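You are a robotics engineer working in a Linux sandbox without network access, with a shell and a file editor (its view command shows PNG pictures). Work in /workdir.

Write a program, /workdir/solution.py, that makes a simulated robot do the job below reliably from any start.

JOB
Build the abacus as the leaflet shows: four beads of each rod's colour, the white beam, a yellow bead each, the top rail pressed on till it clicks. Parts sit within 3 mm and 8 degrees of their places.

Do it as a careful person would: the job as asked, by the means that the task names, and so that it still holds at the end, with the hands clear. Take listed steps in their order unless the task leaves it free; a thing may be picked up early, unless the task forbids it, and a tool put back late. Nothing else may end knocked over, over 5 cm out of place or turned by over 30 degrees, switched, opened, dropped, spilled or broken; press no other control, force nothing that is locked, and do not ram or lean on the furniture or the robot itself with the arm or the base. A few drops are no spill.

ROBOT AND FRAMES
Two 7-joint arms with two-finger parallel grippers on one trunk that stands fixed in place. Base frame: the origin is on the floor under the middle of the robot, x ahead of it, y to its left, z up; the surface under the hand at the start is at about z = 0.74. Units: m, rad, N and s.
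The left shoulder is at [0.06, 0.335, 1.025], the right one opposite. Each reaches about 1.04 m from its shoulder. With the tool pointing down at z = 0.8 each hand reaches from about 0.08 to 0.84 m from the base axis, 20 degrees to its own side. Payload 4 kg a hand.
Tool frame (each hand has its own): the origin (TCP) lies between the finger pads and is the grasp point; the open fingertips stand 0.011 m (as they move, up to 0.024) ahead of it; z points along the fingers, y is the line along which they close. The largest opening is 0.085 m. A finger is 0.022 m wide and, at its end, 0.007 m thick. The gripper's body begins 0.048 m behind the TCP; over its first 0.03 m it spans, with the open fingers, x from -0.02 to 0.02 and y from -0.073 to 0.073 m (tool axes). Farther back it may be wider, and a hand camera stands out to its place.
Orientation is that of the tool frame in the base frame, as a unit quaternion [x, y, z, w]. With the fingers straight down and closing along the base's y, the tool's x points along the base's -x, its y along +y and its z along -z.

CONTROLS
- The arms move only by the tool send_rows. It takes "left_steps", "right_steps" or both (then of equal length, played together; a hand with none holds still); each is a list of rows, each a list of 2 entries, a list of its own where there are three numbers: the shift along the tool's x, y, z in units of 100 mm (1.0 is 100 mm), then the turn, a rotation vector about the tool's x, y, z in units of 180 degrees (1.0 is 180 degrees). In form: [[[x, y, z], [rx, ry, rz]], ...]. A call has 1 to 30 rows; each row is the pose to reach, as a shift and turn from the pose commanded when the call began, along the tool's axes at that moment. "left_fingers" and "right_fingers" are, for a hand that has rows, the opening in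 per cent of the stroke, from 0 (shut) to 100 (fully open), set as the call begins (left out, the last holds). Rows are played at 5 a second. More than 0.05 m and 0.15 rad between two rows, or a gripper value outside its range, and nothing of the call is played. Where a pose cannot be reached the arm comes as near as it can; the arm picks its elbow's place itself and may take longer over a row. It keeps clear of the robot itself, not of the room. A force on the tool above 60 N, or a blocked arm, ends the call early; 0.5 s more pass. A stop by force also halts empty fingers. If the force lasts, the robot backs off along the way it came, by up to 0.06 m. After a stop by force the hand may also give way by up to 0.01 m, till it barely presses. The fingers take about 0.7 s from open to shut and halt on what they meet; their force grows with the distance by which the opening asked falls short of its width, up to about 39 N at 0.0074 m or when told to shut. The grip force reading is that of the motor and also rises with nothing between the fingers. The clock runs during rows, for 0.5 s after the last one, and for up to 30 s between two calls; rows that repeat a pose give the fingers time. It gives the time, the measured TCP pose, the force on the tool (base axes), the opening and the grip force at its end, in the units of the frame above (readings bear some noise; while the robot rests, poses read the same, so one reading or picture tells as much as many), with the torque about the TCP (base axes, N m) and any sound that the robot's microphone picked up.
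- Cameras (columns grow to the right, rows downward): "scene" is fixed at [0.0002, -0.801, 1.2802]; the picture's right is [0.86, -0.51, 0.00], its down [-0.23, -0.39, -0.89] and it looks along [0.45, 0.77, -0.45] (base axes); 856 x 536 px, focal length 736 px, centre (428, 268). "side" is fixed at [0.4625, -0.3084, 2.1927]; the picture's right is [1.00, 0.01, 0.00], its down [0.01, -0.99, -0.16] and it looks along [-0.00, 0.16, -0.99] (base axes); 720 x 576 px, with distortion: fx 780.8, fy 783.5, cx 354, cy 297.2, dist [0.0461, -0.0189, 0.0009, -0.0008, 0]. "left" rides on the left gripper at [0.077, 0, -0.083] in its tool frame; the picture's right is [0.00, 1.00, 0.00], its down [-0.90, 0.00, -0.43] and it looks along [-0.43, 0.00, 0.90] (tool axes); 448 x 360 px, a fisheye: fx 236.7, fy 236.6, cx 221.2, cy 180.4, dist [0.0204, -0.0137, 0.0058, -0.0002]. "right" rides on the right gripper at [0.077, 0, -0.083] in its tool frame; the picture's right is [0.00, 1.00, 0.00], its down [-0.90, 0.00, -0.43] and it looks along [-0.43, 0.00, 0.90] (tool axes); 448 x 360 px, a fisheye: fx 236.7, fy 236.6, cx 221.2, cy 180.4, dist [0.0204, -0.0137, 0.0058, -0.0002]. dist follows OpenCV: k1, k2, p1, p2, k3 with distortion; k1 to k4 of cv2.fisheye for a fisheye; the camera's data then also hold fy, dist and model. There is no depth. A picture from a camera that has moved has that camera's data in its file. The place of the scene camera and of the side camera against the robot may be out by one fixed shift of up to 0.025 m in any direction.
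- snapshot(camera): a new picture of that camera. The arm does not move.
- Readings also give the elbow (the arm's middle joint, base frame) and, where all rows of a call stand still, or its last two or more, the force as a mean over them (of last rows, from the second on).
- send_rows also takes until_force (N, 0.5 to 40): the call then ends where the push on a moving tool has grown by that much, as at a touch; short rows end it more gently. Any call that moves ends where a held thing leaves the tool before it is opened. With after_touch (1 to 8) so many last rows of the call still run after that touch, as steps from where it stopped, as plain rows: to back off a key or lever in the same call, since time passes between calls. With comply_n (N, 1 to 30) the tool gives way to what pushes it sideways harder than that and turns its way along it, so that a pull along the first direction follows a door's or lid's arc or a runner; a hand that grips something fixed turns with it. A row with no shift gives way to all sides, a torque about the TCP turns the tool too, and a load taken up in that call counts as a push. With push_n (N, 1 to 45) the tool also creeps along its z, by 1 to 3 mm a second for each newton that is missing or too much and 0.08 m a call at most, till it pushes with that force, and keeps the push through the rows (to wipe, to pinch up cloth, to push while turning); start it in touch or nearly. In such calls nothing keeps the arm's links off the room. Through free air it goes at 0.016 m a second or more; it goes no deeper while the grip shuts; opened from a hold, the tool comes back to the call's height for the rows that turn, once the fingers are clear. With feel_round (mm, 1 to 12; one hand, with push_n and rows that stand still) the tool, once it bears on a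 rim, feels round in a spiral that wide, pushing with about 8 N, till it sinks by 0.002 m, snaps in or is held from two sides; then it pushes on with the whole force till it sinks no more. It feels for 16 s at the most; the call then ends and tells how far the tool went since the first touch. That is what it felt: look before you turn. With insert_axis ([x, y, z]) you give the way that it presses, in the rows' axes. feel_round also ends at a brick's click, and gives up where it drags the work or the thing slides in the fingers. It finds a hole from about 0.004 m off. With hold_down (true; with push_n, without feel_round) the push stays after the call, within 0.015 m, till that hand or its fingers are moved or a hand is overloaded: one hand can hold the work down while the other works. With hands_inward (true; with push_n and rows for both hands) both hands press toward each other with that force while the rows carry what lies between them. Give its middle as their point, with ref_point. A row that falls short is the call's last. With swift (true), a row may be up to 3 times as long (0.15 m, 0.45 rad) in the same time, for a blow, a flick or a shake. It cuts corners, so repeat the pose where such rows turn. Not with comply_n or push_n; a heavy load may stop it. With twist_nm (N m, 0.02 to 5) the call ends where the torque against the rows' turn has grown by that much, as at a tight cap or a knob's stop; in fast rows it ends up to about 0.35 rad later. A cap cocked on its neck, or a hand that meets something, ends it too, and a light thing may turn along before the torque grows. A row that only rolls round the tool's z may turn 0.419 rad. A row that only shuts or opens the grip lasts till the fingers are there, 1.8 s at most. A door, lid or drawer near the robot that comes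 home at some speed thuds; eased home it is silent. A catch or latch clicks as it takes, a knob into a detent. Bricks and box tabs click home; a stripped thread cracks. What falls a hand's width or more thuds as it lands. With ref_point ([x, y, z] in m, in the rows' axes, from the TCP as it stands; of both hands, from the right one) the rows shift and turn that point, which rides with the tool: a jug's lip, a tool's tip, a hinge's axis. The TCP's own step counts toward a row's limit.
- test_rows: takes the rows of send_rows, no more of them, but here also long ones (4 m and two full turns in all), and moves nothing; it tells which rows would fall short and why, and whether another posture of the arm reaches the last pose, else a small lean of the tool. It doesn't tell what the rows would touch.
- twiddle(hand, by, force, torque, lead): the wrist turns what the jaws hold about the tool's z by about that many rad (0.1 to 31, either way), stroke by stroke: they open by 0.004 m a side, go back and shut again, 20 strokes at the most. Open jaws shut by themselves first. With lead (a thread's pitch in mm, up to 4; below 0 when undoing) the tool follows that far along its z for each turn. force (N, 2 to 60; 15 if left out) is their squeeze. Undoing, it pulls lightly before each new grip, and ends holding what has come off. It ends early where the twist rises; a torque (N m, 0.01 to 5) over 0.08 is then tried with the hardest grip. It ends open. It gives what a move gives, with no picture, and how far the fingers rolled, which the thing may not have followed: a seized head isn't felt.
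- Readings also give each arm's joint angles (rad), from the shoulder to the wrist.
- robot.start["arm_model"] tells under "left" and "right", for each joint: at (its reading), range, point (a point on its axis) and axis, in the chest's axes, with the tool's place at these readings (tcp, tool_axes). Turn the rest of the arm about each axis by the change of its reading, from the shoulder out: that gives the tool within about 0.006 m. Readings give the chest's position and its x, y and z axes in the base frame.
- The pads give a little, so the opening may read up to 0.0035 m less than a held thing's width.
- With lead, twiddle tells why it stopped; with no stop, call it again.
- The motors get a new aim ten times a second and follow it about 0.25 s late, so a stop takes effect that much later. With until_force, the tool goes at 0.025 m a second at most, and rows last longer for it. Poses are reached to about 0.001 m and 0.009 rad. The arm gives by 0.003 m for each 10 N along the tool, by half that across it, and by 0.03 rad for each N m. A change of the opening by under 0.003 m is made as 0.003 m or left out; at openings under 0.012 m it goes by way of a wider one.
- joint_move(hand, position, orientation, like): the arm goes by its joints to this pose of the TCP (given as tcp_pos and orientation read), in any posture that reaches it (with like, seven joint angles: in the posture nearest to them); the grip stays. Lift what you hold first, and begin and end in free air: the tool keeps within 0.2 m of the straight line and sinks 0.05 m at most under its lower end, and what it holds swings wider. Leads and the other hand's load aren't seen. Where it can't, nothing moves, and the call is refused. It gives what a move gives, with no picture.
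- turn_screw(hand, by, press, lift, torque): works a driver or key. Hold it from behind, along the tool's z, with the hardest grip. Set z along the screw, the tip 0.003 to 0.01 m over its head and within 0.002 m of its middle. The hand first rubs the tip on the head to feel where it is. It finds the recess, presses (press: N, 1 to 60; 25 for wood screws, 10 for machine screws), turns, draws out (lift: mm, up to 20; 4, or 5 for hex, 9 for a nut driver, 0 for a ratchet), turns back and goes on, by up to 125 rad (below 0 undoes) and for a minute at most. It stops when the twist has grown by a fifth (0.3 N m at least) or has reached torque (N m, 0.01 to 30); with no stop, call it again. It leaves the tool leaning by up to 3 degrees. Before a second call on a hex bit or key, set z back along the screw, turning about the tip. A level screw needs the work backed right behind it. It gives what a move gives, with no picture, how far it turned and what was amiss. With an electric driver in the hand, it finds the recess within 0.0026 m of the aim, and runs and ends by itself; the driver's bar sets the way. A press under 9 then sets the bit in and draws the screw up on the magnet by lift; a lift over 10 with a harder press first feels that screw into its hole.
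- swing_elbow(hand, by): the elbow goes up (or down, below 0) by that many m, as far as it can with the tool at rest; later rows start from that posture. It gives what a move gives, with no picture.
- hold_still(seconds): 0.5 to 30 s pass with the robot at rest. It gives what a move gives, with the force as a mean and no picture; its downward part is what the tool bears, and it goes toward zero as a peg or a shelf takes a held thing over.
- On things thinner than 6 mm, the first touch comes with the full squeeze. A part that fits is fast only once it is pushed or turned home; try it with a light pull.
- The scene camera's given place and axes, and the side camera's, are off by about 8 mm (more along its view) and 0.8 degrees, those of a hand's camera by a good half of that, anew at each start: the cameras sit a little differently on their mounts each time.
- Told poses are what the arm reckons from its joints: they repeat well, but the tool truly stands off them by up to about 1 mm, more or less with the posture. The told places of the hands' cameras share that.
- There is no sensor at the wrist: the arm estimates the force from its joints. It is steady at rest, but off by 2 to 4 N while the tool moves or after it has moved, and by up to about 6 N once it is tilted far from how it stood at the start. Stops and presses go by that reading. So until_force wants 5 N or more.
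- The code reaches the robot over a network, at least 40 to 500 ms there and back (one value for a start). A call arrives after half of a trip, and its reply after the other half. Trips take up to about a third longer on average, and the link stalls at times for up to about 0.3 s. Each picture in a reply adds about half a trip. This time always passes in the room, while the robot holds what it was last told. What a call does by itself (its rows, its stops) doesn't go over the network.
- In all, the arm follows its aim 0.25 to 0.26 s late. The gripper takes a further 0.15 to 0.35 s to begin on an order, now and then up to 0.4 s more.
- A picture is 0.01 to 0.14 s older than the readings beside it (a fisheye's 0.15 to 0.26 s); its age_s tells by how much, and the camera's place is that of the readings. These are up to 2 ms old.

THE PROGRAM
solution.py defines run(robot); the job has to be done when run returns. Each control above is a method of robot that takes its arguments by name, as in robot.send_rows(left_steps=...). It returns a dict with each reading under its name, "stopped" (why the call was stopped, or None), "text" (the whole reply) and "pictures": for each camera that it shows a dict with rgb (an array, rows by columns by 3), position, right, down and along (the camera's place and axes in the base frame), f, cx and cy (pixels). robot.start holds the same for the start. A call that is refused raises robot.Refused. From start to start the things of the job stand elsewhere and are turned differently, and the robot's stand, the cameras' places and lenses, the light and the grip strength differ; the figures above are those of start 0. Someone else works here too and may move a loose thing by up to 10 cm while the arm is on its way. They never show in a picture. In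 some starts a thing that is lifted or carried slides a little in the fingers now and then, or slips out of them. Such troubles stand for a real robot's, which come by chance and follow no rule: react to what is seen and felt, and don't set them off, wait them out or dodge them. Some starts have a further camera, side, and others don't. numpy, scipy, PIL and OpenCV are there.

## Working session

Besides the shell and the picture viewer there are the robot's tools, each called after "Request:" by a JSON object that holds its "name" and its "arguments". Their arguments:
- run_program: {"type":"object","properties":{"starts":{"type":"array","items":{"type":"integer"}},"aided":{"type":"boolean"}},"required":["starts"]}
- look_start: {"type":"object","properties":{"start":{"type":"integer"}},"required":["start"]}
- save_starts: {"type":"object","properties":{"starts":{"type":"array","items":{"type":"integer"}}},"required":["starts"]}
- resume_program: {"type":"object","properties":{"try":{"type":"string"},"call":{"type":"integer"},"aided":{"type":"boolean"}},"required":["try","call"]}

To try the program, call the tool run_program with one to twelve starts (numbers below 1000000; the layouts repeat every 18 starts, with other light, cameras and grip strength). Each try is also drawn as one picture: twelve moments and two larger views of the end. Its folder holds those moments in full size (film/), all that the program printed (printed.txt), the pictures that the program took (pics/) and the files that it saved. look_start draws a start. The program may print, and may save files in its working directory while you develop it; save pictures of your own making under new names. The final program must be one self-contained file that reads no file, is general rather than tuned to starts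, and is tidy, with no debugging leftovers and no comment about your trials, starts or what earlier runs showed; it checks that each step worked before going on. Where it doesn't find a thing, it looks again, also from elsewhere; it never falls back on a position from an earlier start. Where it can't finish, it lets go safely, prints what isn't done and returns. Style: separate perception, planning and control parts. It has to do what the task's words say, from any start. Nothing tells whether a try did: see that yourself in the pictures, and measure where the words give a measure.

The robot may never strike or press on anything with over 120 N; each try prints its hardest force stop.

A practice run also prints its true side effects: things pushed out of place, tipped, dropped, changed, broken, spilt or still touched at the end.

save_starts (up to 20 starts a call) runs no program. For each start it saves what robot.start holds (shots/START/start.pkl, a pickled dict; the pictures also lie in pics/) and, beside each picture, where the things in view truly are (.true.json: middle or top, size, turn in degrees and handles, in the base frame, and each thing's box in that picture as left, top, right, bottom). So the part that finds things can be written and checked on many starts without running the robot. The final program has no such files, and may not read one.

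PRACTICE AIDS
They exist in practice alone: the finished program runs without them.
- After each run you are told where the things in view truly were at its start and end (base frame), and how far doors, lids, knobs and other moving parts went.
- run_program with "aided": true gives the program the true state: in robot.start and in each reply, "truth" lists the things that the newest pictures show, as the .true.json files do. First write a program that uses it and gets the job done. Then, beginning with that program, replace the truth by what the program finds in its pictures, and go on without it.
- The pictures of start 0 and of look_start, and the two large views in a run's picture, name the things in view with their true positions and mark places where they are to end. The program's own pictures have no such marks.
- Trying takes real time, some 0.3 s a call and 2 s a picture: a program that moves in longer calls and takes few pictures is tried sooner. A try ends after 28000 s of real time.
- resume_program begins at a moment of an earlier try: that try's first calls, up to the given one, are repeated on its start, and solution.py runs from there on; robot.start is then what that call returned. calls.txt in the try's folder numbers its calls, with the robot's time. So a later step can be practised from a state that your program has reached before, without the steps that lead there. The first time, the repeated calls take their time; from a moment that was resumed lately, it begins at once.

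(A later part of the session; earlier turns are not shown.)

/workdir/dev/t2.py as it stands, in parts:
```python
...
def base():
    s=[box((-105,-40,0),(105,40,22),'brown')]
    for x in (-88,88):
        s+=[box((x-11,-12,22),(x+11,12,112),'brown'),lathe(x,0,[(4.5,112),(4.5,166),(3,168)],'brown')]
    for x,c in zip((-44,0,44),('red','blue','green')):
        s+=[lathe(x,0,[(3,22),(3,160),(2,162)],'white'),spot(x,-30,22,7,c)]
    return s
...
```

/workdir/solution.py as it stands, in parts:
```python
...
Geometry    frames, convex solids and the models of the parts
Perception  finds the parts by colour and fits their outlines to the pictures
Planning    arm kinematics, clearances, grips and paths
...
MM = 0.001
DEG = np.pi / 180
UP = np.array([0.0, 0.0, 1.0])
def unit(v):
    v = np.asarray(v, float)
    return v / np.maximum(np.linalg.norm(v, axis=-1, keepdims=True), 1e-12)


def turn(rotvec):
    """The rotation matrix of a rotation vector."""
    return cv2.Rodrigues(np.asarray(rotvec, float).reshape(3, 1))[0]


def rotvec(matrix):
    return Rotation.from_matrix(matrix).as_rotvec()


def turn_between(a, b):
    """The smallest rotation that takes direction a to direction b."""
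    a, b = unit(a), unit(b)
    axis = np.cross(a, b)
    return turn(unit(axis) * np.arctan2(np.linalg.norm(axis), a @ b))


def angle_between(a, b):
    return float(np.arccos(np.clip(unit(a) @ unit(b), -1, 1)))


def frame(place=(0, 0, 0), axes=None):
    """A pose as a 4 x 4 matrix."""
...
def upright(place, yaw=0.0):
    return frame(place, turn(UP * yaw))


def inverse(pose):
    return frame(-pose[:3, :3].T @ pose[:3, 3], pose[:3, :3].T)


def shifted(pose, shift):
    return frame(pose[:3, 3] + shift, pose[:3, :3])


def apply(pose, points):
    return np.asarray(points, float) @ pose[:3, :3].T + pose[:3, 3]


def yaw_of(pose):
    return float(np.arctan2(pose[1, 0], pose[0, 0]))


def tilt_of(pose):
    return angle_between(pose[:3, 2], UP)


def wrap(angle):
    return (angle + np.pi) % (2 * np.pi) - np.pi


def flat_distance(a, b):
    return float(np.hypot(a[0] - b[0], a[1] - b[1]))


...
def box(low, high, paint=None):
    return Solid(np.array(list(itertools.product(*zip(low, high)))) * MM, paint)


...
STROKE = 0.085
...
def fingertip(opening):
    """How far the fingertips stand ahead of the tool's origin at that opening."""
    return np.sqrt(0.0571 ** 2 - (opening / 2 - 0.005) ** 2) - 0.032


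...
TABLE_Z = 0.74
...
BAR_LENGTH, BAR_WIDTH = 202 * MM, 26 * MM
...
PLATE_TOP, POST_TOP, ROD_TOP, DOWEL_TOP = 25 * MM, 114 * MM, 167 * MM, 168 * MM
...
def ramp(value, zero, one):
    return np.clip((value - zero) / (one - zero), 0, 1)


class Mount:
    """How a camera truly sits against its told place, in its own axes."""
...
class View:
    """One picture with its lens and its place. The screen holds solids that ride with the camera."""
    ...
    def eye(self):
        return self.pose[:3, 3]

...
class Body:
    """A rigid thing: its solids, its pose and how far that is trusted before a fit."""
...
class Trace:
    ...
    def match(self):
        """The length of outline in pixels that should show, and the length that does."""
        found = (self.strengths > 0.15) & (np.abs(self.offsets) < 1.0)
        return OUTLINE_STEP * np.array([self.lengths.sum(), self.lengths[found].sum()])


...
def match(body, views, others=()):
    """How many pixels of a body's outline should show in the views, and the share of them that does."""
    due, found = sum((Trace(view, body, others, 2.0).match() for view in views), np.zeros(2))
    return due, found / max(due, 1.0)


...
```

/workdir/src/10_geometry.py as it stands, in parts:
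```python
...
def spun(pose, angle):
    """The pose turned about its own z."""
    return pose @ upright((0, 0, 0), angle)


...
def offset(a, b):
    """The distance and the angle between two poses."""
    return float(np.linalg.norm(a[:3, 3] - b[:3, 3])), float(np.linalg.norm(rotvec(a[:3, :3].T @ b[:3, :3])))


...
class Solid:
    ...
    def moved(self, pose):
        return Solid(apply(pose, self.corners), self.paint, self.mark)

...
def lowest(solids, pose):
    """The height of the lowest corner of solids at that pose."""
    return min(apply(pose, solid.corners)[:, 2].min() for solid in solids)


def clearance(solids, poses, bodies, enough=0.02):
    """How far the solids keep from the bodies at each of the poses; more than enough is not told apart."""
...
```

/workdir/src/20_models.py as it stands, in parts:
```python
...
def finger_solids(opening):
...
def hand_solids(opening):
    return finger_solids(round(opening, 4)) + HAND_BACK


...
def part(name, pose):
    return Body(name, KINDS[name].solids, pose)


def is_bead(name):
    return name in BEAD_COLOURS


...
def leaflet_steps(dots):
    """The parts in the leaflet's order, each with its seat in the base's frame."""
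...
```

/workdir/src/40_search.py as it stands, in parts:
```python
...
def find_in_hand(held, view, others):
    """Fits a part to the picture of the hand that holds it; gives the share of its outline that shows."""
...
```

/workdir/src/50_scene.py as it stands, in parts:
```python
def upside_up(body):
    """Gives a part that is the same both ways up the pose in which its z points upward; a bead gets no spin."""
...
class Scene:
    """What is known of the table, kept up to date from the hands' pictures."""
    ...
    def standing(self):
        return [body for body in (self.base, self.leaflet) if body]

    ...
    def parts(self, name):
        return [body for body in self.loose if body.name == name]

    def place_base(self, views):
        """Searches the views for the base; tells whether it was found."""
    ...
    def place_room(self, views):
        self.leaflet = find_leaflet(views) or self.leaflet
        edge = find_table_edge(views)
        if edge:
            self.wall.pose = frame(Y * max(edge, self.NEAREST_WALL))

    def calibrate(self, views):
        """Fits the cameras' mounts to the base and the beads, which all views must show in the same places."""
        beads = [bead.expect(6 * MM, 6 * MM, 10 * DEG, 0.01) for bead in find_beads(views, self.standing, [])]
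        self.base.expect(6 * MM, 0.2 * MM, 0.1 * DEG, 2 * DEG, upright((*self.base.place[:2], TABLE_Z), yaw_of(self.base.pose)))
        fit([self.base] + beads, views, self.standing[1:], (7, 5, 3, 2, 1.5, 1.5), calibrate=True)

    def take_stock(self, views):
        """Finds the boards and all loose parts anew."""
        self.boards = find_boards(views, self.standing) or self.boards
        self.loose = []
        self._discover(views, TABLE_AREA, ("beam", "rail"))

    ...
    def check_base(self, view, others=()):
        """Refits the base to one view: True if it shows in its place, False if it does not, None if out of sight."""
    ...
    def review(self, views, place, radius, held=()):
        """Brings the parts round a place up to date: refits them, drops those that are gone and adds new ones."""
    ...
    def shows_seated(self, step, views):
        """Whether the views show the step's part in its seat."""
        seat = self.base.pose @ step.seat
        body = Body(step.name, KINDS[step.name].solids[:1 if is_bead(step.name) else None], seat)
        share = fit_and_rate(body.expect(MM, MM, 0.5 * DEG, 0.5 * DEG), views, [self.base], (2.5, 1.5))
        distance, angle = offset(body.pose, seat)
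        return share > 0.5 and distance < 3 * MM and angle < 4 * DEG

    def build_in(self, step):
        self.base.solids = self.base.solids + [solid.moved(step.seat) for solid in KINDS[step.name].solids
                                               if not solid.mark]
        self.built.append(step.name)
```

```bash
cd /workdir && cat > src/60_arm.py <<'E'


# ============================================================================
# Planning
# ============================================================================

ROW_LENGTH, ROW_TURN = 0.035, 0.13
TRAVEL_Z = TABLE_Z + RAIL_TOP + 0.015
APPROACH = 0.06


def pointing_down(place, yaw, lean=(0, 0, 0)):
    """A tool pose; the lean is a rotation vector in the tool's axes."""
    return frame(place, turn(UP * yaw) @ FINGERS_DOWN @ turn(lean))


def yaw_and_lean(pose):
    lean = turn_between(-pose[2, :3], UP)
    return yaw_of(pose[:3, :3] @ lean.T @ FINGERS_DOWN), rotvec(lean)


def backed(pose, distance):
    return shifted(pose, -distance * pose[:3, 2])


def glide(start, end, laps=0, step=ROW_LENGTH):
    """The poses from start to end, a row apart; laps adds whole turns about the upright."""
    (yaw, lean), (end_yaw, end_lean) = yaw_and_lean(start), yaw_and_lean(end)
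    shift, swing, sway = end[:3, 3] - start[:3, 3], wrap(end_yaw - yaw) + 2 * np.pi * laps, end_lean - lean
    rows = max(1, int(np.ceil(max(np.linalg.norm(shift) / step, (abs(swing) + np.linalg.norm(sway)) / ROW_TURN))))
    return [pointing_down(start[:3, 3] + shift * k, yaw + swing * k, lean + sway * k)
            for k in np.arange(1, rows + 1) / rows]


class Arm:
    """The kinematics of one arm."""

    MOST_STRETCH, LEAST_STRETCH = 0.98, 0.35
    ROLL_PER_YAW = 0.88
    EASY_POSTURE = [0.0, 0.2, 0.0, 1.7, 0.0, 1.2, 0.0]

    def __init__(self, start, name):
        model = start["arm_model"][name]
        chest = frame(start["chest position"], Rotation.from_matrix(np.transpose(start["chest axes"])).as_matrix())
        self.side = 1 if name == "left" else -1
        self.angles, self.limits = np.array(model["at"]), np.array(model["range"])
        self.points, self.axes = apply(chest, model["point"]), unit(model["axis"]) @ chest[:3, :3].T
        self.tool = chest @ frame(model["tcp"], Rotation.from_matrix(np.transpose(model["tool_axes"])).as_matrix())
        self.shoulder, elbow, wrist = self.points[[1, 3, 5]]
        self.span = np.linalg.norm(elbow - self.shoulder) + np.linalg.norm(wrist - elbow)
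        self.hand_length = np.linalg.norm(self.tool[:3, 3] - wrist)
        self.parked = pointing_down((0.3, 0.36 * self.side, 1.04), np.pi)

    def forward(self, angles):
        """The tool's pose, and a point and the axis of each joint."""
        carry, points, axes = np.eye(4), [], []
        for point, axis, change in zip(self.points, self.axes, angles - self.angles):
            points.append(apply(carry, point))
            axes.append(carry[:3, :3] @ axis)
            spin = turn(axis * change)
            carry = carry @ frame(point - spin @ point, spin)
        return carry @ self.tool, np.array(points), np.array(axes)

    def elbows(self, angles, path):
        """The elbow's places while the tool follows the path by least joint motion; None if it cannot."""
        elbows = []
        for goal in path:
            for _ in range(6):
                tool, points, axes = self.forward(angles)
                error = np.r_[goal[:3, 3] - tool[:3, 3], rotvec(goal[:3, :3] @ tool[:3, :3].T)]
                if np.abs(error).max() < 2 * MM:
                    break
                slopes = np.vstack([np.cross(axes, tool[:3, 3] - points).T, axes.T])
                angles = angles + slopes.T @ np.linalg.solve(slopes @ slopes.T + 1e-6 * np.eye(6), error)
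            else:
                return None
            if np.any((angles < self.limits[:, 0] + 0.05) | (angles > self.limits[:, 1] - 0.05)):
                return None
            elbows.append(points[3])
        return np.array(elbows)

    def wrist(self, poses):
        """The wrist's place as seen from the shoulder."""
        return poses[..., :3, 3] - self.hand_length * poses[..., :3, 2] - self.shoulder

    def bearing(self, poses):
        wrist = self.wrist(poses)
        return np.arctan2(wrist[..., 1], wrist[..., 0])

    def strain(self, poses):
        """How awkward tool poses are for this arm; infinite out of reach."""
        stretch = np.linalg.norm(self.wrist(poses), axis=-1) / self.span
        roll = wrap(np.arctan2(poses[..., 0, 1], -poses[..., 1, 1]) - self.bearing(poses))
        tilt = np.arccos(np.clip(-poses[..., 2, 2], -1, 1))
        cost = (2 * (roll / np.pi) ** 4 + ramp(stretch, 0.93, self.MOST_STRETCH) ** 2 + (tilt / (45 * DEG)) ** 2
                + 2 * ramp(-self.side * poses[..., 1, 3], 0.0, 0.3) ** 2)
        return np.where((stretch < self.MOST_STRETCH) & (stretch > self.LEAST_STRETCH) & (tilt < 50 * DEG), cost, np.inf)

    def drawn_in(self, pose):
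        """The pose, shifted level toward the shoulder as far as reach demands."""
        wrist = self.wrist(pose)
        excess = np.hypot(*wrist[:2]) - np.sqrt((self.MOST_STRETCH * self.span) ** 2 - wrist[2] ** 2) + 0.1 * MM
        return shifted(pose, -unit(wrist * [1, 1, 0]) * max(excess, 0))

    def path(self, start, stops, roll):
        """Glides through the stops, turning the way round that the last joint, now at roll, has room for."""
        path = []
        for stop in stops:
            swing = wrap(yaw_and_lean(stop)[0] - yaw_and_lean(start)[0]) - (self.bearing(stop) - self.bearing(start))
            rolls = {laps: roll - self.side * self.ROLL_PER_YAW * (swing + 2 * np.pi * laps) for laps in (0, -1, 1)}
            laps = 0 if abs(rolls[0]) < 2.9 else min(rolls, key=lambda laps: abs(rolls[laps]))
            if max(offset(start, stop)) > 0.1 * MM or not path:
                path += glide(start, stop, laps)
            start, roll = stop, rolls[laps]
        return path
E
cat > src/70_plan.py <<'E'


Grip = namedtuple("Grip", "cost hand body tool opening")
Threading = namedtuple("Threading", "cost tool lift")


def cheapest(bounds, assess, patience=40):
    """The option of least cost. The bounds are lower limits of the costs; assess gives an option or None."""
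    best = None
    for index in np.argsort(bounds)[:patience]:
        if not np.isfinite(bounds[index]) or (best and best[0] <= bounds[index] + 0.05):
            break
        option = assess(index)
        if option and (best is None or option[0] < best[0]):
            best = option
    return best


@functools.lru_cache(maxsize=None)
def grip_table(name):
    """Tool poses in a part's frame and their costs, by way of gripping and by depth.

    The fingers close across the part. The tool may pitch about their line, and for a bar also roll a little.
    """
    kind = KINDS[name]
    if is_bead(name):
        spins, pitches, rolls = range(0, 360, 15), (0, 12, -12, 24, -24, 36, -36, 50, -50, 70, -70, 90), (0,)
        shifts, least_depth = {0: 0.0, 5: 0.4, -5: 0.4}, 3 * MM
    else:
        spins, pitches, rolls = (0, 180), (0, 12, -12, 24, -24), (0, 6, -6, 12, -12, 18, -18, 24, -24)
        shifts, least_depth = {-10: 0.0, -30: 0.4, -50: 1.0, -70: 2.0}, 3 * MM - kind.height / 2
    depths = kind.height / 2 - np.arange(1, 10) * 1.5 * MM
    poses, costs = [], []
    for spin, pitch, roll, shift in itertools.product(spins, pitches, rolls, shifts):
        tool = pointing_down((shift * MM, 0, 0), 0, rotvec(turn(Y * pitch * DEG) @ turn(X * roll * DEG)))
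        poses.append([upright((0, 0, 0), spin * DEG) @ backed(tool, fingertip(kind.width) - depth) for depth in depths])
        cost = shifts[shift] + (pitch / 30) ** 2 + (roll / 10) ** 2 + (depths[0] - depths) / (7.5 * MM)
        costs.append(np.where(depths > least_depth - 1e-6 + kind.width / 2 * abs(np.sin(roll * DEG)), cost, np.inf))
    return np.array(poses), np.array(costs)


def squared_hold(name, hold):
    """A part's pose in the tool frame, with the turns that make no difference to the part taken out."""
    if not is_bead(name):
        return hold
    z = hold[:3, 2] * (-1 if hold[2, 2] > 0 else 1)
    y = unit(Y - z[1] * z)
    return frame(hold[:3, 3], np.c_[np.cross(y, z), y, z])


class Planner:
    """Chooses grips, places and paths. Only one hand is out at a time: the other is taken to be parked."""

    ELBOW_ROOM = 0.07
    REGRIP_COST = 4.0
    MOST_FALL = 0.088
    RELEASE_SLACK = 10 * MM

    def __init__(self, scene, hands):
        self.scene, self.hands = scene, hands
        self.failed_grips = []

    def fixtures(self, hand):
        """What a hand must keep well away from."""
        parked = [Body("hand", hand_solids(STROKE), other.arm.parked) for other in self.hands if other is not hand]
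        return self.scene.standing + [self.scene.wall] + parked

    def raised(self, hand, pose):
        """The pose, lifted till the hand and its load clear everything on the table."""
        return hand.arm.drawn_in(shifted(pose, UP * max(0, TRAVEL_Z - lowest(hand.solids(), pose))))

    def can_follow(self, hand, path):
        elbows = hand.arm.elbows(hand.angles, path)
        return elbows is not None and elbows[:, 1].max() < max(self.scene.wall.place[1] - self.ELBOW_ROOM,
                                                               elbows[0, 1] + 2 * MM)

    def route(self, hand, goal, then=()):
        """A free path for the hand to the goal, from where it can go on through the poses in then; or None."""
        over, onto = self.raised(hand, hand.aim), self.raised(hand, goal)
        inward = shifted(onto, hand.arm.parked[:3, 3] * [1.4, 0.5, 1] - onto[:3, 3])
        ways = [[over, onto, goal], [over, inward, onto, goal]]
        if flat_distance(hand.aim[:3, 3], goal[:3, 3]) < 0.12:
            ways.insert(0, [goal])
        bodies = self.fixtures(hand) + self.scene.loose + self.scene.floors
        for stops in ways:
            path = hand.arm.path(hand.aim, stops, hand.angles[6])
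            checked = [hand.aim] + [pose for a, b in zip([hand.aim] + path, path) for pose in glide(a, b, step=0.015)]
            gaps = clearance(hand.solids(), checked, bodies, 0.008)
            if gaps.min() > min(gaps[0], gaps[-1]) - 2 * MM and self.can_follow(hand, path + list(then)):
                return path
        return None

    def grip(self, hand, body, step):
        """The best grip of this hand on a lying part, or None."""
        best = self._grip(hand, body, step, 13 * MM, 0.0)
        if best is None or best.cost > 2.0:
            best = min(filter(None, (best, self._grip(hand, body, step, 7 * MM, 0.6))), default=None,
                       key=lambda grip: grip.cost)
        return best

    def _grip(self, hand, body, step, slack, extra):
        width = KINDS[body.name].width
        solids, floors = hand_solids(width + slack), self.scene.floors
        table, costs = grip_table(body.name)
        tools = body.pose @ table
        costs = extra + costs + hand.arm.strain(tools)
        open_to = np.isfinite(costs)
        tips = solids[:2] + finger_solids(width)[:2]
        costs[open_to] += np.where(clearance(tips, tools[open_to], floors, 2 * MM) > 1.1 * MM, 0, np.inf)
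        ways = np.flatnonzero(np.isfinite(costs).any(1))
        depths = costs[ways].argmin(1)
        tools, costs, table = tools[ways, depths], costs[ways, depths], table[ways, depths]
        if not len(ways):
            return None

        lifted = tools + np.outer(np.r_[UP, 0], [0, 0, 0, 5 * MM])
        room = np.minimum(clearance(solids, tools, [other for other in self.scene.loose if other is not body], 0.008),
                          clearance(solids, lifted, floors, 0.008))
        berth = clearance(solids, tools, self.fixtures(hand), 0.02)
        costs += np.where((room > MM) & (berth > 4 * MM), 3 * (1 - room / 0.008) ** 2 + 2 * (1 - berth / 0.02) ** 2, np.inf)
        costs += 0.15 * np.linalg.norm(tools[:, :3, 1] - hand.pose[:3, 1], axis=1)
        for failed in self.failed_grips:
            alike = np.linalg.norm(tools[:, :3, 3] - failed[:3, 3], axis=1) < 0.02
            costs += 1.5 * alike * (tools[:, :3, 1] @ failed[:3, 1]) ** 8
        threadings = {}

        def assess(index):
            tool, hold = tools[index], squared_hold(body.name, inverse(table[index]))
            key = (hold[[0, 1, 2], [2, 2, 2]].round(2) + 0.0).tobytes(), round(hold[0, 3], 2)
            if key not in threadings:
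                threadings[key] = self.threading(hand, hold, step)
            onward = min(threadings[key].cost, self.REGRIP_COST) if threadings[key] else self.REGRIP_COST
            before = backed(tool, APPROACH)
            approach = glide(before, tool, step=0.01)
            if (clearance(solids, approach, self.fixtures(hand) + self.scene.loose, 0.008).min() > 0.5 * MM
                    and self.route(hand, hand.arm.drawn_in(before), approach)):
                return Grip(costs[index] + onward - least_onward, hand, body, tool, width + slack)
            return None

        ideal = self.threading(hand, self.best_hold(body.name), step)
        least_onward = min(ideal.cost, self.REGRIP_COST) if ideal else self.REGRIP_COST
        best = cheapest(costs, assess)
        return best and best._replace(cost=best.cost + least_onward)

    @staticmethod
    def best_hold(name):
        return inverse(grip_table(name)[0][0, 0])

    def threading(self, hand, hold, step):
        """How to bring a part that is held so to its seat: the tool's pose there, and how far above to let go."""
        kind, seat = KINDS[step.name], self.scene.base.pose @ step.seat
        if abs(hold[1, 2]) > np.sin(15 * DEG):
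            return None
        top = TRAVEL_Z + kind.height / 2 - seat[2, 3]
        most = min(self.MOST_FALL, ROD_TOP - 0.02 + kind.height / 2 - step.seat[2, 3]) if is_bead(step.name) else 0.0
        spins = np.arange(0, 360, 15 if is_bead(step.name) else 180) * DEG
        tools = np.array([spun(seat, spin) @ inverse(hold) for spin in spins])
        bounds = (hand.arm.strain(np.array([shifted(tool, UP * (top - 0.01)) for tool in tools]))
                  + 0.5 * np.sin(spins) ** 2)
        lifts = np.linspace(top, 0, int(top / (3 * MM)) + 1)
        solids = hand_solids(kind.width + self.RELEASE_SLACK)

        def assess(index):
            gaps = clearance(solids, [shifted(tools[index], UP * lift) for lift in lifts], self.fixtures(hand), 4 * MM)
            free = np.logical_and.accumulate(gaps > 3 * MM)
            if not free[0] or lifts[free][-1] > most:
                return None
            fall = lifts[free][-1]
            return Threading(bounds[index] + ramp(fall, most - 0.025, most + 1e-6) * is_bead(step.name), tools[index], fall)

        return cheapest(bounds, assess)

    def resting(self, hand, step):
        """The tool's pose that lays the held part on a free spot of the table, handy for a better grip; or None."""
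        name, hold = step.name, hand.hold
        kind, best_hold = KINDS[name], self.best_hold(name)
        taker = min(self.hands, key=lambda other: (self.threading(other, best_hold, step) or [np.inf])[0])
        spins = np.arange(0, 360, 30) * DEG
        spots = itertools.product(np.arange(0.33, 0.66, 0.025), np.arange(-0.4, 0.41, 0.025))
        rests = np.array([upright((x, y, TABLE_Z + kind.height / 2), spin) for x, y in spots for spin in spins])
        level = upright((0, 0, 0)) @ inverse(hold)
        excess = max(0, angle_between(level[:3, 2], -UP) - 35 * DEG)
        tipped = frame(axes=turn(unit(np.cross(level[:3, 2], -UP)) * excess))
        solids = hand_solids(kind.width + self.RELEASE_SLACK) + finger_solids(kind.width)
        floor = min(lowest(kind.solids, tipped), lowest(solids, tipped @ level) - MM)
        tools = rests @ shifted(tipped @ level, UP * (-kind.height / 2 - floor))

        length = (kind.width if is_bead(name) else BAR_LENGTH) / 2 / MM
        footprint = [box((-length, -kind.width / 2 / MM, -5), (length, kind.width / 2 / MM, 20))]
        costs = hand.arm.strain(tools) + np.minimum(taker.arm.strain(rests @ inverse(best_hold)),
                                                    taker.arm.strain(rests @ spun(np.eye(4), np.pi) @ inverse(best_hold)))
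        costs += 2 * np.linalg.norm(tools[:, :2, 3] - hand.pose[:2, 3], axis=1)
        costs[rests[:, 0, 3] - np.abs(rests[:, 0, 0]) * length * MM < 0.3] = np.inf
        open_to = np.isfinite(costs)
        room = clearance(footprint, rests[open_to], self.scene.loose + self.scene.boards, 0.04)
        berth = clearance(footprint, rests[open_to], self.scene.standing, 0.11)
        costs[open_to] += np.where((room > 0.015) & (berth > 0.05), 2 * (1 - room / 0.04) + 3 * (1 - berth / 0.11), np.inf)

        def assess(index):
            tool = tools[index]
            above = shifted(tool, UP * APPROACH)
            if (clearance(solids, [tool], self.fixtures(hand) + self.scene.loose)[0] > 0.008
                    and self.route(hand, above, glide(above, tool))):
                return costs[index], tool
            return None

        best = cheapest(costs, assess)
        return best and best[1]

    def inspections(self, hand, seat):
        """Poses that look at a seat from either side of the row of rods, the handier one first."""
        sides = []
        for side in (1, -1):
            place = apply(self.scene.base.pose, (seat[0, 3], side * 0.1, 0))
            poses = [self.raised(hand, pointing_down(place, yaw_of(self.scene.base.pose) + spin)) for spin in (0, np.pi)]
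            pose = min(poses, key=lambda pose: hand.arm.strain(pose) + offset(pose, hand.pose)[1] / np.pi)
            sides.append((np.linalg.norm(hand.arm.wrist(pose)) + flat_distance(pose[:3, 3], place), side, pose))
        return [pose for _, _, pose in sorted(sides)]

    def pressing(self, hand, point):
        """The tool's pose, as upright as reach allows, with the shut fingertips at a point."""
        outward = unit((point - hand.arm.shoulder) * [1, 1, 0])
        yaw = np.arctan2(outward[1], outward[0]) + np.pi
        tools = [backed(pointing_down(point, yaw, Y * lean * DEG), fingertip(0.0)) for lean in range(0, 36, 5)]
        return next((tool for tool in tools if np.isfinite(hand.arm.strain(shifted(tool, UP * 0.02)))), None)
E
cat > src/80_control.py <<'E'


# ============================================================================
# Control
# ============================================================================

class Mishap(Exception):
    """A step did not go as planned."""


class Hand:
    """One arm with its gripper and its camera. The hold is the pose of the held part in the tool frame."""

    def __init__(self, robot, name):
        self.robot, self.name = robot, name
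        self.arm, self.mount = Arm(robot.start, name), Mount()
        self.held = self.hold = None
        self.heard = []
        self._read(robot.start)
        self.aim = self.pose

    def _read(self, reply):
        self.pose = frame(reply[f"{self.name}_tcp_pos"],
                          Rotation.from_quat(reply[f"{self.name}_orientation"]).as_matrix())
        self.angles = np.array(reply[f"{self.name}_joint angles"])
        self.opening = max(0.0, reply[f"{self.name}_width"])
        self.heard.append(str(reply.get("heard") or ""))

    def solids(self):
        load = [solid.moved(self.hold) for solid in KINDS[self.held].solids if not solid.mark] if self.held else []
        return hand_solids(self.opening) + load

    def look(self):
        picture = self.robot.snapshot(camera=self.name)["pictures"][self.name]
        return View(picture, self.mount, self.pose, self.opening)

    def play(self, path, fingers=None, **limits):
        """Moves through the poses; tells whether the last was reached. The limits are those of send_rows."""
        path = list(path) + [path[-1]]
        if fingers is not None:
            limits[f"{self.name}_fingers"] = float(np.clip(100 * fingers / STROKE, 0, 100))
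        while path:
            poses = list(itertools.takewhile(lambda pose: offset(self.aim, pose)[1] < 2.8, path[:30]))
            path = path[len(poses):]
            rows = [[(10 * local[:3, 3]).tolist(), (rotvec(local[:3, :3]) / np.pi).tolist()]
                    for local in inverse(self.aim) @ np.array(poses)]
            reply = self.robot.send_rows(**{f"{self.name}_steps": rows}, **limits)
            self._read(reply)
            self.aim = self.pose
            if self.held and self.opening < KINDS[self.held].height / 2:
                name, self.held = self.held, None
                raise Mishap(f"the {name} part slipped out of the {self.name} hand")
            if reply["stopped"] and "as much as was asked" not in reply["stopped"]:
                raise Mishap(reply["stopped"])
            distance, angle = offset(self.pose, poses[-1])
            if reply["stopped"] or distance > 3.5 * MM or angle > 2 * DEG:
                return False
            halfway = turn(rotvec(self.pose[:3, :3] @ poses[-1][:3, :3].T) / 2) @ poses[-1][:3, :3]
            self.aim = frame((self.pose[:3, 3] + poses[-1][:3, 3]) / 2, halfway)
        return True

    def move(self, goal, step=ROW_LENGTH, **options):
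        return self.play(glide(self.aim, goal, step=step), **options)

    def set_fingers(self, opening):
        self.play([self.aim], opening)

    def let_go(self):
        self.held = None
        self.set_fingers(self.opening + Planner.RELEASE_SLACK)

    def lift_elbow(self):
        self._read(self.robot.swing_elbow(hand=self.name, by=0.25))
        self.aim = self.pose

    def unwind(self):
        """Brings the arm from any posture into an easy one, with the hand parked."""
        self.lift_elbow()
        parked = self.arm.parked
        self._read(self.robot.joint_move(hand=self.name, position=parked[:3, 3].tolist(), like=Arm.EASY_POSTURE,
                                         orientation=Rotation.from_matrix(parked[:3, :3]).as_quat().tolist()))
        self.aim = self.pose


class Builder:
    """Does the steps of the leaflet, checks each and makes good what goes wrong."""

    TRIES = 10
    # Viewpoints of the left hand as x, y, z, yaw and pitch; the right hand's are their mirror images.
    SURVEY = ((0.42, 0.33, 1.0, 180, 0), (0.6, 0.33, 0.98, 180, 22), (0.58, 0.24, 0.98, 100, 0),
              (0.45, 0.08, 1.0, 140, 0), (0.58, 0.1, 0.98, 160, 25), (0.5, 0.22, 0.98, 255, 0))
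    SECOND_SURVEY = ((0.33, 0.1, 0.97, 120, 0), (0.35, 0.38, 0.97, 100, 15), (0.6, 0.38, 0.97, 110, 15),
                     (0.66, 0.4, 0.97, 185, 30), (0.66, 0.2, 0.97, 200, 30), (0.6, 0.0, 0.97, 130, 25),
                     (0.5, 0.05, 0.97, 230, 0))
    NUDGES = (0, 0), (0, 0), (1.3, 0), (-1.3, 0), (0, 1.3), (0, -1.3)

    def __init__(self, robot):
        self.robot = robot
        self.hands = [Hand(robot, "left"), Hand(robot, "right")]
        self.scene = Scene()
        self.planner = Planner(self.scene, self.hands)
        self.misses = 0

    # Getting about

    def travel(self, hand, goal, fingers=None):
        for other in self.hands:
            if other is not hand:
                self.park(other)
        self.go(hand, goal, fingers)

    def go(self, hand, goal, fingers=None):
        for _ in range(3):
            path = self.planner.route(hand, goal)
            if path is None:
                hand.move(self.planner.raised(hand, hand.aim))
                hand.lift_elbow()
            elif hand.play(path, fingers):
                return
        raise Mishap(f"the {hand.name} hand finds no way to {goal[:3, 3].round(2)}")

    def park(self, hand):
        if max(offset(hand.pose, hand.arm.parked)) > 0.03:
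            self.go(hand, hand.arm.parked)
            if abs(hand.angles[2]) > 0.4:
                hand.lift_elbow()

    # Looking

    def tour(self, hand, poses):
        views = []
        for pose in poses:
            try:
                self.travel(hand, self.planner.raised(hand, pose), None if hand.held else STROKE)
                views.append(hand.look())
            except Mishap as mishap:
                print(f"A viewpoint is left out: {mishap}.")
        return views

    def survey(self, viewpoints, hands=None):
        return [view for hand in hands or self.hands for view in self.tour(hand, [
            pointing_down((x, y * hand.arm.side, z), yaw * hand.arm.side * DEG, Y * pitch * DEG)
            for x, y, z, yaw, pitch in viewpoints])]

    def get_to_know(self):
        """Finds the base, calibrates the cameras on it and finds all else."""
        for hand in self.hands:
            hand.unwind()
        views = []
        for viewpoints in (self.SURVEY, self.SECOND_SURVEY):
            views += self.survey(viewpoints)
            self.scene.place_room(views)
            if self.scene.place_base(views):
                break
        else:
            raise Mishap("the base is nowhere to be seen")
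        for hand in reversed(self.hands):
            bearing = hand.arm.bearing(pointing_down(self.scene.base.place, 0))
            views += self.tour(hand, [pointing_down(self.scene.base.place, bearing + yaw * hand.arm.side * DEG)
                                      for yaw in (270, 180, 90)])
        self.scene.calibrate(views)
        self.scene.place_room(views)
        self.scene.take_stock(views)

    def find_base_again(self, hand):
        """Looks for a base that is not where it was."""
        print("The base is not where it was: looking for it.")
        place, views = self.scene.base.place, []
        bearing = hand.arm.bearing(pointing_down(place, 0))
        for shift, yaw in (((-0.04, 0), 180), ((0, 0.08), 120), ((0, -0.08), 240), ((0.06, 0), 180)):
            views += self.tour(hand, [pointing_down((*place[:2] + shift, TRAVEL_Z + 0.06), bearing + yaw * hand.arm.side * DEG)])
            if len(views) > 1 and self.scene.place_base(views):
                return
        if not self.scene.place_base(views + self.survey(self.SURVEY, [hand])):
            raise Mishap("the base is nowhere to be seen")

    def look(self, hand):
        """Takes a picture, and measures in it how the part is held and whether the base stands where it did."""
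        view, held = hand.look(), []
        if hand.held:
            solids = [solid for solid in KINDS[hand.held].solids if solid.paint != "hole" or not is_bead(hand.held)]
            held = [Body(hand.held, solids, hand.pose @ hand.hold)]
            if find_in_hand(held[0], view, self.scene.standing) < 0.4:
                raise Mishap(f"the {hand.held} part does not show in the {hand.name} hand")
            hand.hold = squared_hold(hand.held, inverse(hand.pose) @ held[0].pose)
        if self.scene.check_base(view, held) is False:
            self.find_base_again(hand)
            return None, held
        return view, held

    def choose_grip(self, step, favourite=None):
        """The best grip on any part that the step can use; looks for such parts anew where there is none."""
        if favourite and favourite.body in self.scene.loose:
            grip = self.planner.grip(favourite.hand, favourite.body, step)
            if grip:
                return grip
        for viewpoints in ((), self.SURVEY, self.SURVEY + self.SECOND_SURVEY):
            if viewpoints:
                print(f"No {step.name} part to be gripped is known: looking again.")
                views = self.survey(viewpoints)
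                self.scene.place_base(views)
                self.scene.take_stock(views)
            grips = [self.planner.grip(hand, body, step) for body in self.scene.parts(step.name) for hand in self.hands]
            if any(grips):
                return min(filter(None, grips), key=lambda grip: grip.cost)
        raise LookupError(f"no {step.name} part is found that a hand can grip")

    # Handling

    def pick(self, step):
        """Homes in on a part, looking at it from high up and from close by, and grips it."""
        grip, views = None, []
        for _ in range(10):
            grip = self.choose_grip(step, grip)
            hand = grip.hand
            before = hand.arm.drawn_in(backed(grip.tool, APPROACH))
            distance, angle = offset(hand.pose, before)
            if views and distance < 0.01 and angle < 10 * DEG:
                break
            if not views or flat_distance(hand.pose[:3, 3], before[:3, 3]) > 0.09:
                before, views = self.planner.raised(hand, before), []
            self.travel(hand, before, grip.opening)
            view, _ = self.look(hand)
            views = views[-1:] + [view] if view else []
            if views:
                self.scene.review(views, grip.body.place, 0.1)
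        else:
            raise Mishap(f"the {step.name} part does not stay put")

        self.planner.failed_grips.append(grip.tool)
        near = backed(grip.tool, APPROACH / 2)
        hand.play(glide(hand.aim, near) + glide(near, grip.tool, step=5 * MM), grip.opening, until_force=9)
        if offset(hand.pose, grip.tool)[0] > 2.5 * MM:
            hand.move(before)
            raise Mishap(f"the fingers met something on their way to the {step.name} part")
        hand.set_fingers(0.0)
        if not -4 * MM < hand.opening - KINDS[step.name].width < 7 * MM:
            hand.set_fingers(grip.opening)
            hand.move(before)
            raise Mishap(f"the fingers did not close on the {step.name} part as they should")
        self.planner.failed_grips.pop()
        self.scene.loose.remove(grip.body)
        hand.held, hand.hold = step.name, squared_hold(step.name, inverse(grip.tool) @ grip.body.pose)
        hand.hold[1, 3] = 0.0
        hand.move(hand.arm.drawn_in(shifted(hand.aim, UP * APPROACH)), step=0.015)
        return hand

    def put_down(self, hand, step):
        """Lays the held part on a free spot of the table."""
        for seen in (False, False, False, True):
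            tool = self.planner.resting(hand, step)
            if tool is None:
                raise Mishap(f"there is no free spot for the {step.name} part")
            above = shifted(tool, UP * APPROACH)
            if seen or flat_distance(hand.pose[:3, 3], tool[:3, 3]) < 0.03:
                break
            self.travel(hand, self.planner.raised(hand, above))
            view, held = self.look(hand)
            if view:
                self.scene.review([view], tool[:3, 3], 0.12, held)
        self.travel(hand, shifted(tool, UP * 0.02))
        hand.move(tool, step=2 * MM, until_force=6)
        body = upside_up(part(step.name, hand.pose @ hand.hold))
        hand.let_go()
        hand.move(above)
        body.pose = upright((*body.place[:2], TABLE_Z + KINDS[step.name].height / 2), yaw_of(body.pose))
        self.scene.loose.append(body)

    def line_up(self, hand, step):
        """Carries the part to its rod, measuring both on the way; gives the plan for the rest, or None."""
        measured = False
        for _ in range(6):
            plan = self.planner.threading(hand, hand.hold, step)
            if plan is None:
                return None
            goal = self.planner.raised(hand, plan.tool)
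            if not is_bead(step.name):
                across = self.scene.base.pose[:3, 1]
                goal = hand.arm.drawn_in(shifted(goal, -0.075 * across * np.sign(across @ hand.arm.wrist(goal))))
            distance, angle = offset(hand.pose, goal)
            if measured and distance < 0.012 and angle < 6 * DEG:
                return plan
            self.travel(hand, goal)
            measured = self.look(hand)[0] is not None
        raise Mishap(f"the {step.name} part does not stay lined up")

    def thread(self, hand, step, plan):
        """Lowers the held part over the rods as far as the hand can go, and lets go of it."""
        tool = shifted(plan.tool, self.scene.base.pose[:3, :2] @ self.NUDGES[self.misses % len(self.NUDGES)] * MM)
        tips = ROD_TOP + KINDS[step.name].height / 2 - step.seat[2, 3]
        entry, inside, end = (shifted(tool, UP * lift) for lift in (tips + 6 * MM, max(tips - 8 * MM, plan.lift), plan.lift))
        over = self.planner.raised(hand, tool)
        if offset(hand.pose, over)[0] > 0.02:
            self.travel(hand, over)
        path = glide(hand.aim, entry) + [entry] + glide(entry, inside, step=2 * MM) + glide(inside, end, step=5 * MM)
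        if not hand.play(path, until_force=7):
            if hand.pose[2, 3] > tool[2, 3] + tips - 4 * MM:
                self.misses += 1
                hand.move(over)
                raise Mishap(f"the {step.name} part missed the rod")
            hand.move(shifted(hand.aim, UP * (end[2, 3] - hand.aim[2, 3])), step=2 * MM, until_force=10)
        hand.let_go()
        hand.move(self.planner.raised(hand, hand.aim))

    def press_home(self, hand, step):
        """Presses on the rail's middle with shut fingers, harder each time, till it has clicked."""
        def clicked():
            return any("snap" in sound or "click" in sound for sound in hand.heard)

        top = apply(self.scene.base.pose, UP * RAIL_TOP)
        tool = self.planner.pressing(hand, top)
        if tool is None:
            raise Mishap("the rail is out of reach")
        self.travel(hand, hand.arm.drawn_in(shifted(tool, UP * 0.025)), 0.0)
        if hand.move(shifted(tool, -UP * 0.012), step=2 * MM, until_force=6):
            raise Mishap("the rail is not on the base")
        for force in (15, 30, 45):
            hand.play([hand.aim] * 8, push_n=force, insert_axis=(-hand.pose[2, :3]).tolist())
            if clicked():
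                break
        height = hand.pose[2, 3] - tool[2, 3]
        hand.move(shifted(hand.aim, UP * 0.05))
        if not clicked() or height > 2.5 * MM:
            raise Mishap(f"the rail did not click home and stands {height / MM:.0f} mm high")

    def is_seated(self, hand, step):
        for pose in self.planner.inspections(hand, step.seat):
            self.travel(hand, pose)
            view, _ = self.look(hand)
            if view and self.scene.shows_seated(step, [view]):
                return True
        return False

    def do_step(self, step):
        """Brings one part to its seat; tells whether it is there."""
        self.misses, last = 0, None
        for hand in self.hands:
            hand.heard = []
        for _ in range(self.TRIES):
            try:
                if last is None:
                    hand = next((hand for hand in self.hands if hand.held), None) or self.pick(step)
                    plan = self.line_up(hand, step)
                    if plan is None:
                        self.put_down(hand, step)
                        continue
                    self.thread(hand, step, plan)
                    last = hand
                if step.name == "rail":
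                    self.press_home(last, step)
                if self.is_seated(last, step):
                    self.scene.build_in(step)
                    return True
                last = None
                raise Mishap("it does not show in its seat")
            except Mishap as mishap:
                print(f"{step.title}: {mishap}.")
        return False

    def build(self):
        """Does all steps; gives the titles of those that are not done."""
        self.get_to_know()
        steps = leaflet_steps(self.scene.dots)
        for index, step in enumerate(steps):
            if not self.do_step(step):
                return [step.title for step in steps[index:]]
        return []


def run(robot):
    builder = Builder(robot)
    undone = builder.build()
    for hand in builder.hands:
        builder.park(hand)
    print("Not done: " + ", ".join(undone) if undone else "The abacus is built.")
E
cat > dev/dev.py <<'E'


# ---- development only ----
import pickle, time, traceback
np.set_printoptions(precision=3, suppress=True, linewidth=200)
LOG = []; DBG = open('debug.txt', 'w'); _print = print
def dbg(*a): _print(*a, file=DBG, flush=True)
def print(*a): _print(*a); dbg('##', *a)
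class Recorder:
    def __init__(s, robot): s.robot, s.start, s.Refused, s.n = robot, robot.start, robot.Refused, 0; LOG.append(('start', {}, robot.start))
    def __getattr__(s, name):
        def call(**kw):
            r = getattr(s.robot, name)(**kw); s.n += 1; LOG.append((name, kw, r))
            if name != 'snapshot':
                h = kw.get('hand') or ('left' if 'left_steps' in kw else 'right')
                dbg(f'[{s.n}]', name, h, len(kw.get(h + '_steps', ())), {k: v for k, v in kw.items() if k.endswith(('fingers', 'force', '_n'))}, 't', r['clock'], r[h + '_tcp_pos'], 'q', np.round(r[h + '_joint angles'], 2).tolist(), 'ey', r[h + '_elbow'][1], 'w', r[h + '_width'], 'F', r[h + '_force'],
                    [l[:90] for l in r['text'].split('\n') if not l.startswith(('left', 'right', 'chest', 'clock', 'stops so'))])
            else: dbg(f'[{s.n}] snap', kw['camera'])
            return r
        return call
def _pose(p): return f'{(p[:3, 3] / MM).round(1)} yaw {yaw_of(p) / DEG:.1f} tilt {tilt_of(p) / DEG:.1f}'
def _after(owner, name, say):
    old = getattr(owner, name) if not isinstance(owner, dict) else owner[name]
    def new(*a, **k):
        t = time.process_time(); r = old(*a, **k); dbg('   ', name, f'{time.process_time() - t:.1f}s', say(r, *a)); return r
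    if isinstance(owner, dict): owner[name] = new
    else: setattr(owner, name, new)
_after(Scene, 'take_stock', lambda r, s, v: ''.join(f'\n      {b.name} {_pose(b.pose)}' for b in s.standing + [s.wall] + s.boards + s.loose))
_after(Scene, 'calibrate', lambda r, s, v: [((m.pose[:3, 3] / MM).round(1), (rotvec(m.pose[:3, :3]) / DEG).round(2)) for m in {id(x.mount): x.mount for x in v}.values()])
_after(Scene, 'check_base', lambda r, s, v, o=(): f'{r} {_pose(s.base.pose)} {np.round(match(s.base, [v], list(o) + s.standing[1:]), 2)}')
_after(Scene, 'review', lambda r, s, v, p, *a: f'n={len(s.loose)} ' + '; '.join(f'{b.name} {_pose(b.pose)}' for b in s.loose if flat_distance(b.place, p) < 0.02))
_after(Scene, 'shows_seated', lambda r, s, st, v: f'{st.title} {r} {np.round(match(Body("b", KINDS[st.name].solids[:1 if is_bead(st.name) else None], s.base.pose @ st.seat), v, [s.base]), 2)}')
_after(globals(), 'find_in_hand', lambda r, b, v, o: f'{r:.2f} {(apply(inverse(v.hand.pose), b.place) / MM).round(1)} axis {(v.hand.pose[:3, :3].T @ b.pose[:3, 2] / DEG).round(1)[:2]} {_pose(b.pose)}')
_after(Builder, 'choose_grip', lambda g, *a: f'{g.hand.name} cost {g.cost:.2f} open {g.opening:.3f} {g.body.name} {_pose(g.body.pose)} yaw/lean {np.round(np.hstack(yaw_and_lean(g.tool)) / DEG)} hold {(inverse(g.tool) @ g.body.pose)[:3, 3].round(4) / MM} {((inverse(g.tool) @ g.body.pose)[:2, 2] / DEG).round()}')
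_after(Builder, 'line_up', lambda p, *a: p and f'cost {p.cost:.2f} lift {p.lift / MM:.0f} yaw/lean {np.round(np.hstack(yaw_and_lean(p.tool)) / DEG)}')
_after(Planner, 'resting', lambda p, *a: p is not None and _pose(p))
_run = run
def run(robot):
    try: _run(Recorder(robot))
    except Exception: dbg(traceback.format_exc()); raise
    finally:
        for _, _, r in LOG[1:]:
            for p in r.get('pictures', {}).values(): p['rgb'] = None
        pickle.dump(LOG, open('log.pkl', 'wb'))
E
cat > dev/build.sh <<'E'
#!/bin/sh
cd /workdir; cat src/[1-8]*.py > solution.py
for f in "$@"; do cat dev/$f.py >> solution.py; done
python -c "import ast;ast.parse(open('solution.py').read())"; wc -l solution.py
E
chmod +x dev/build.sh
cat > dev/survey_only.py <<'E'
def _build(self):
    self.get_to_know(); return []
Builder.build = _build
E
dev/build.sh dev survey_only; python -m pyflakes solution.py 2>&1 | head
```

```text
1663 solution.py
python3.13: No module named pyflakes
```

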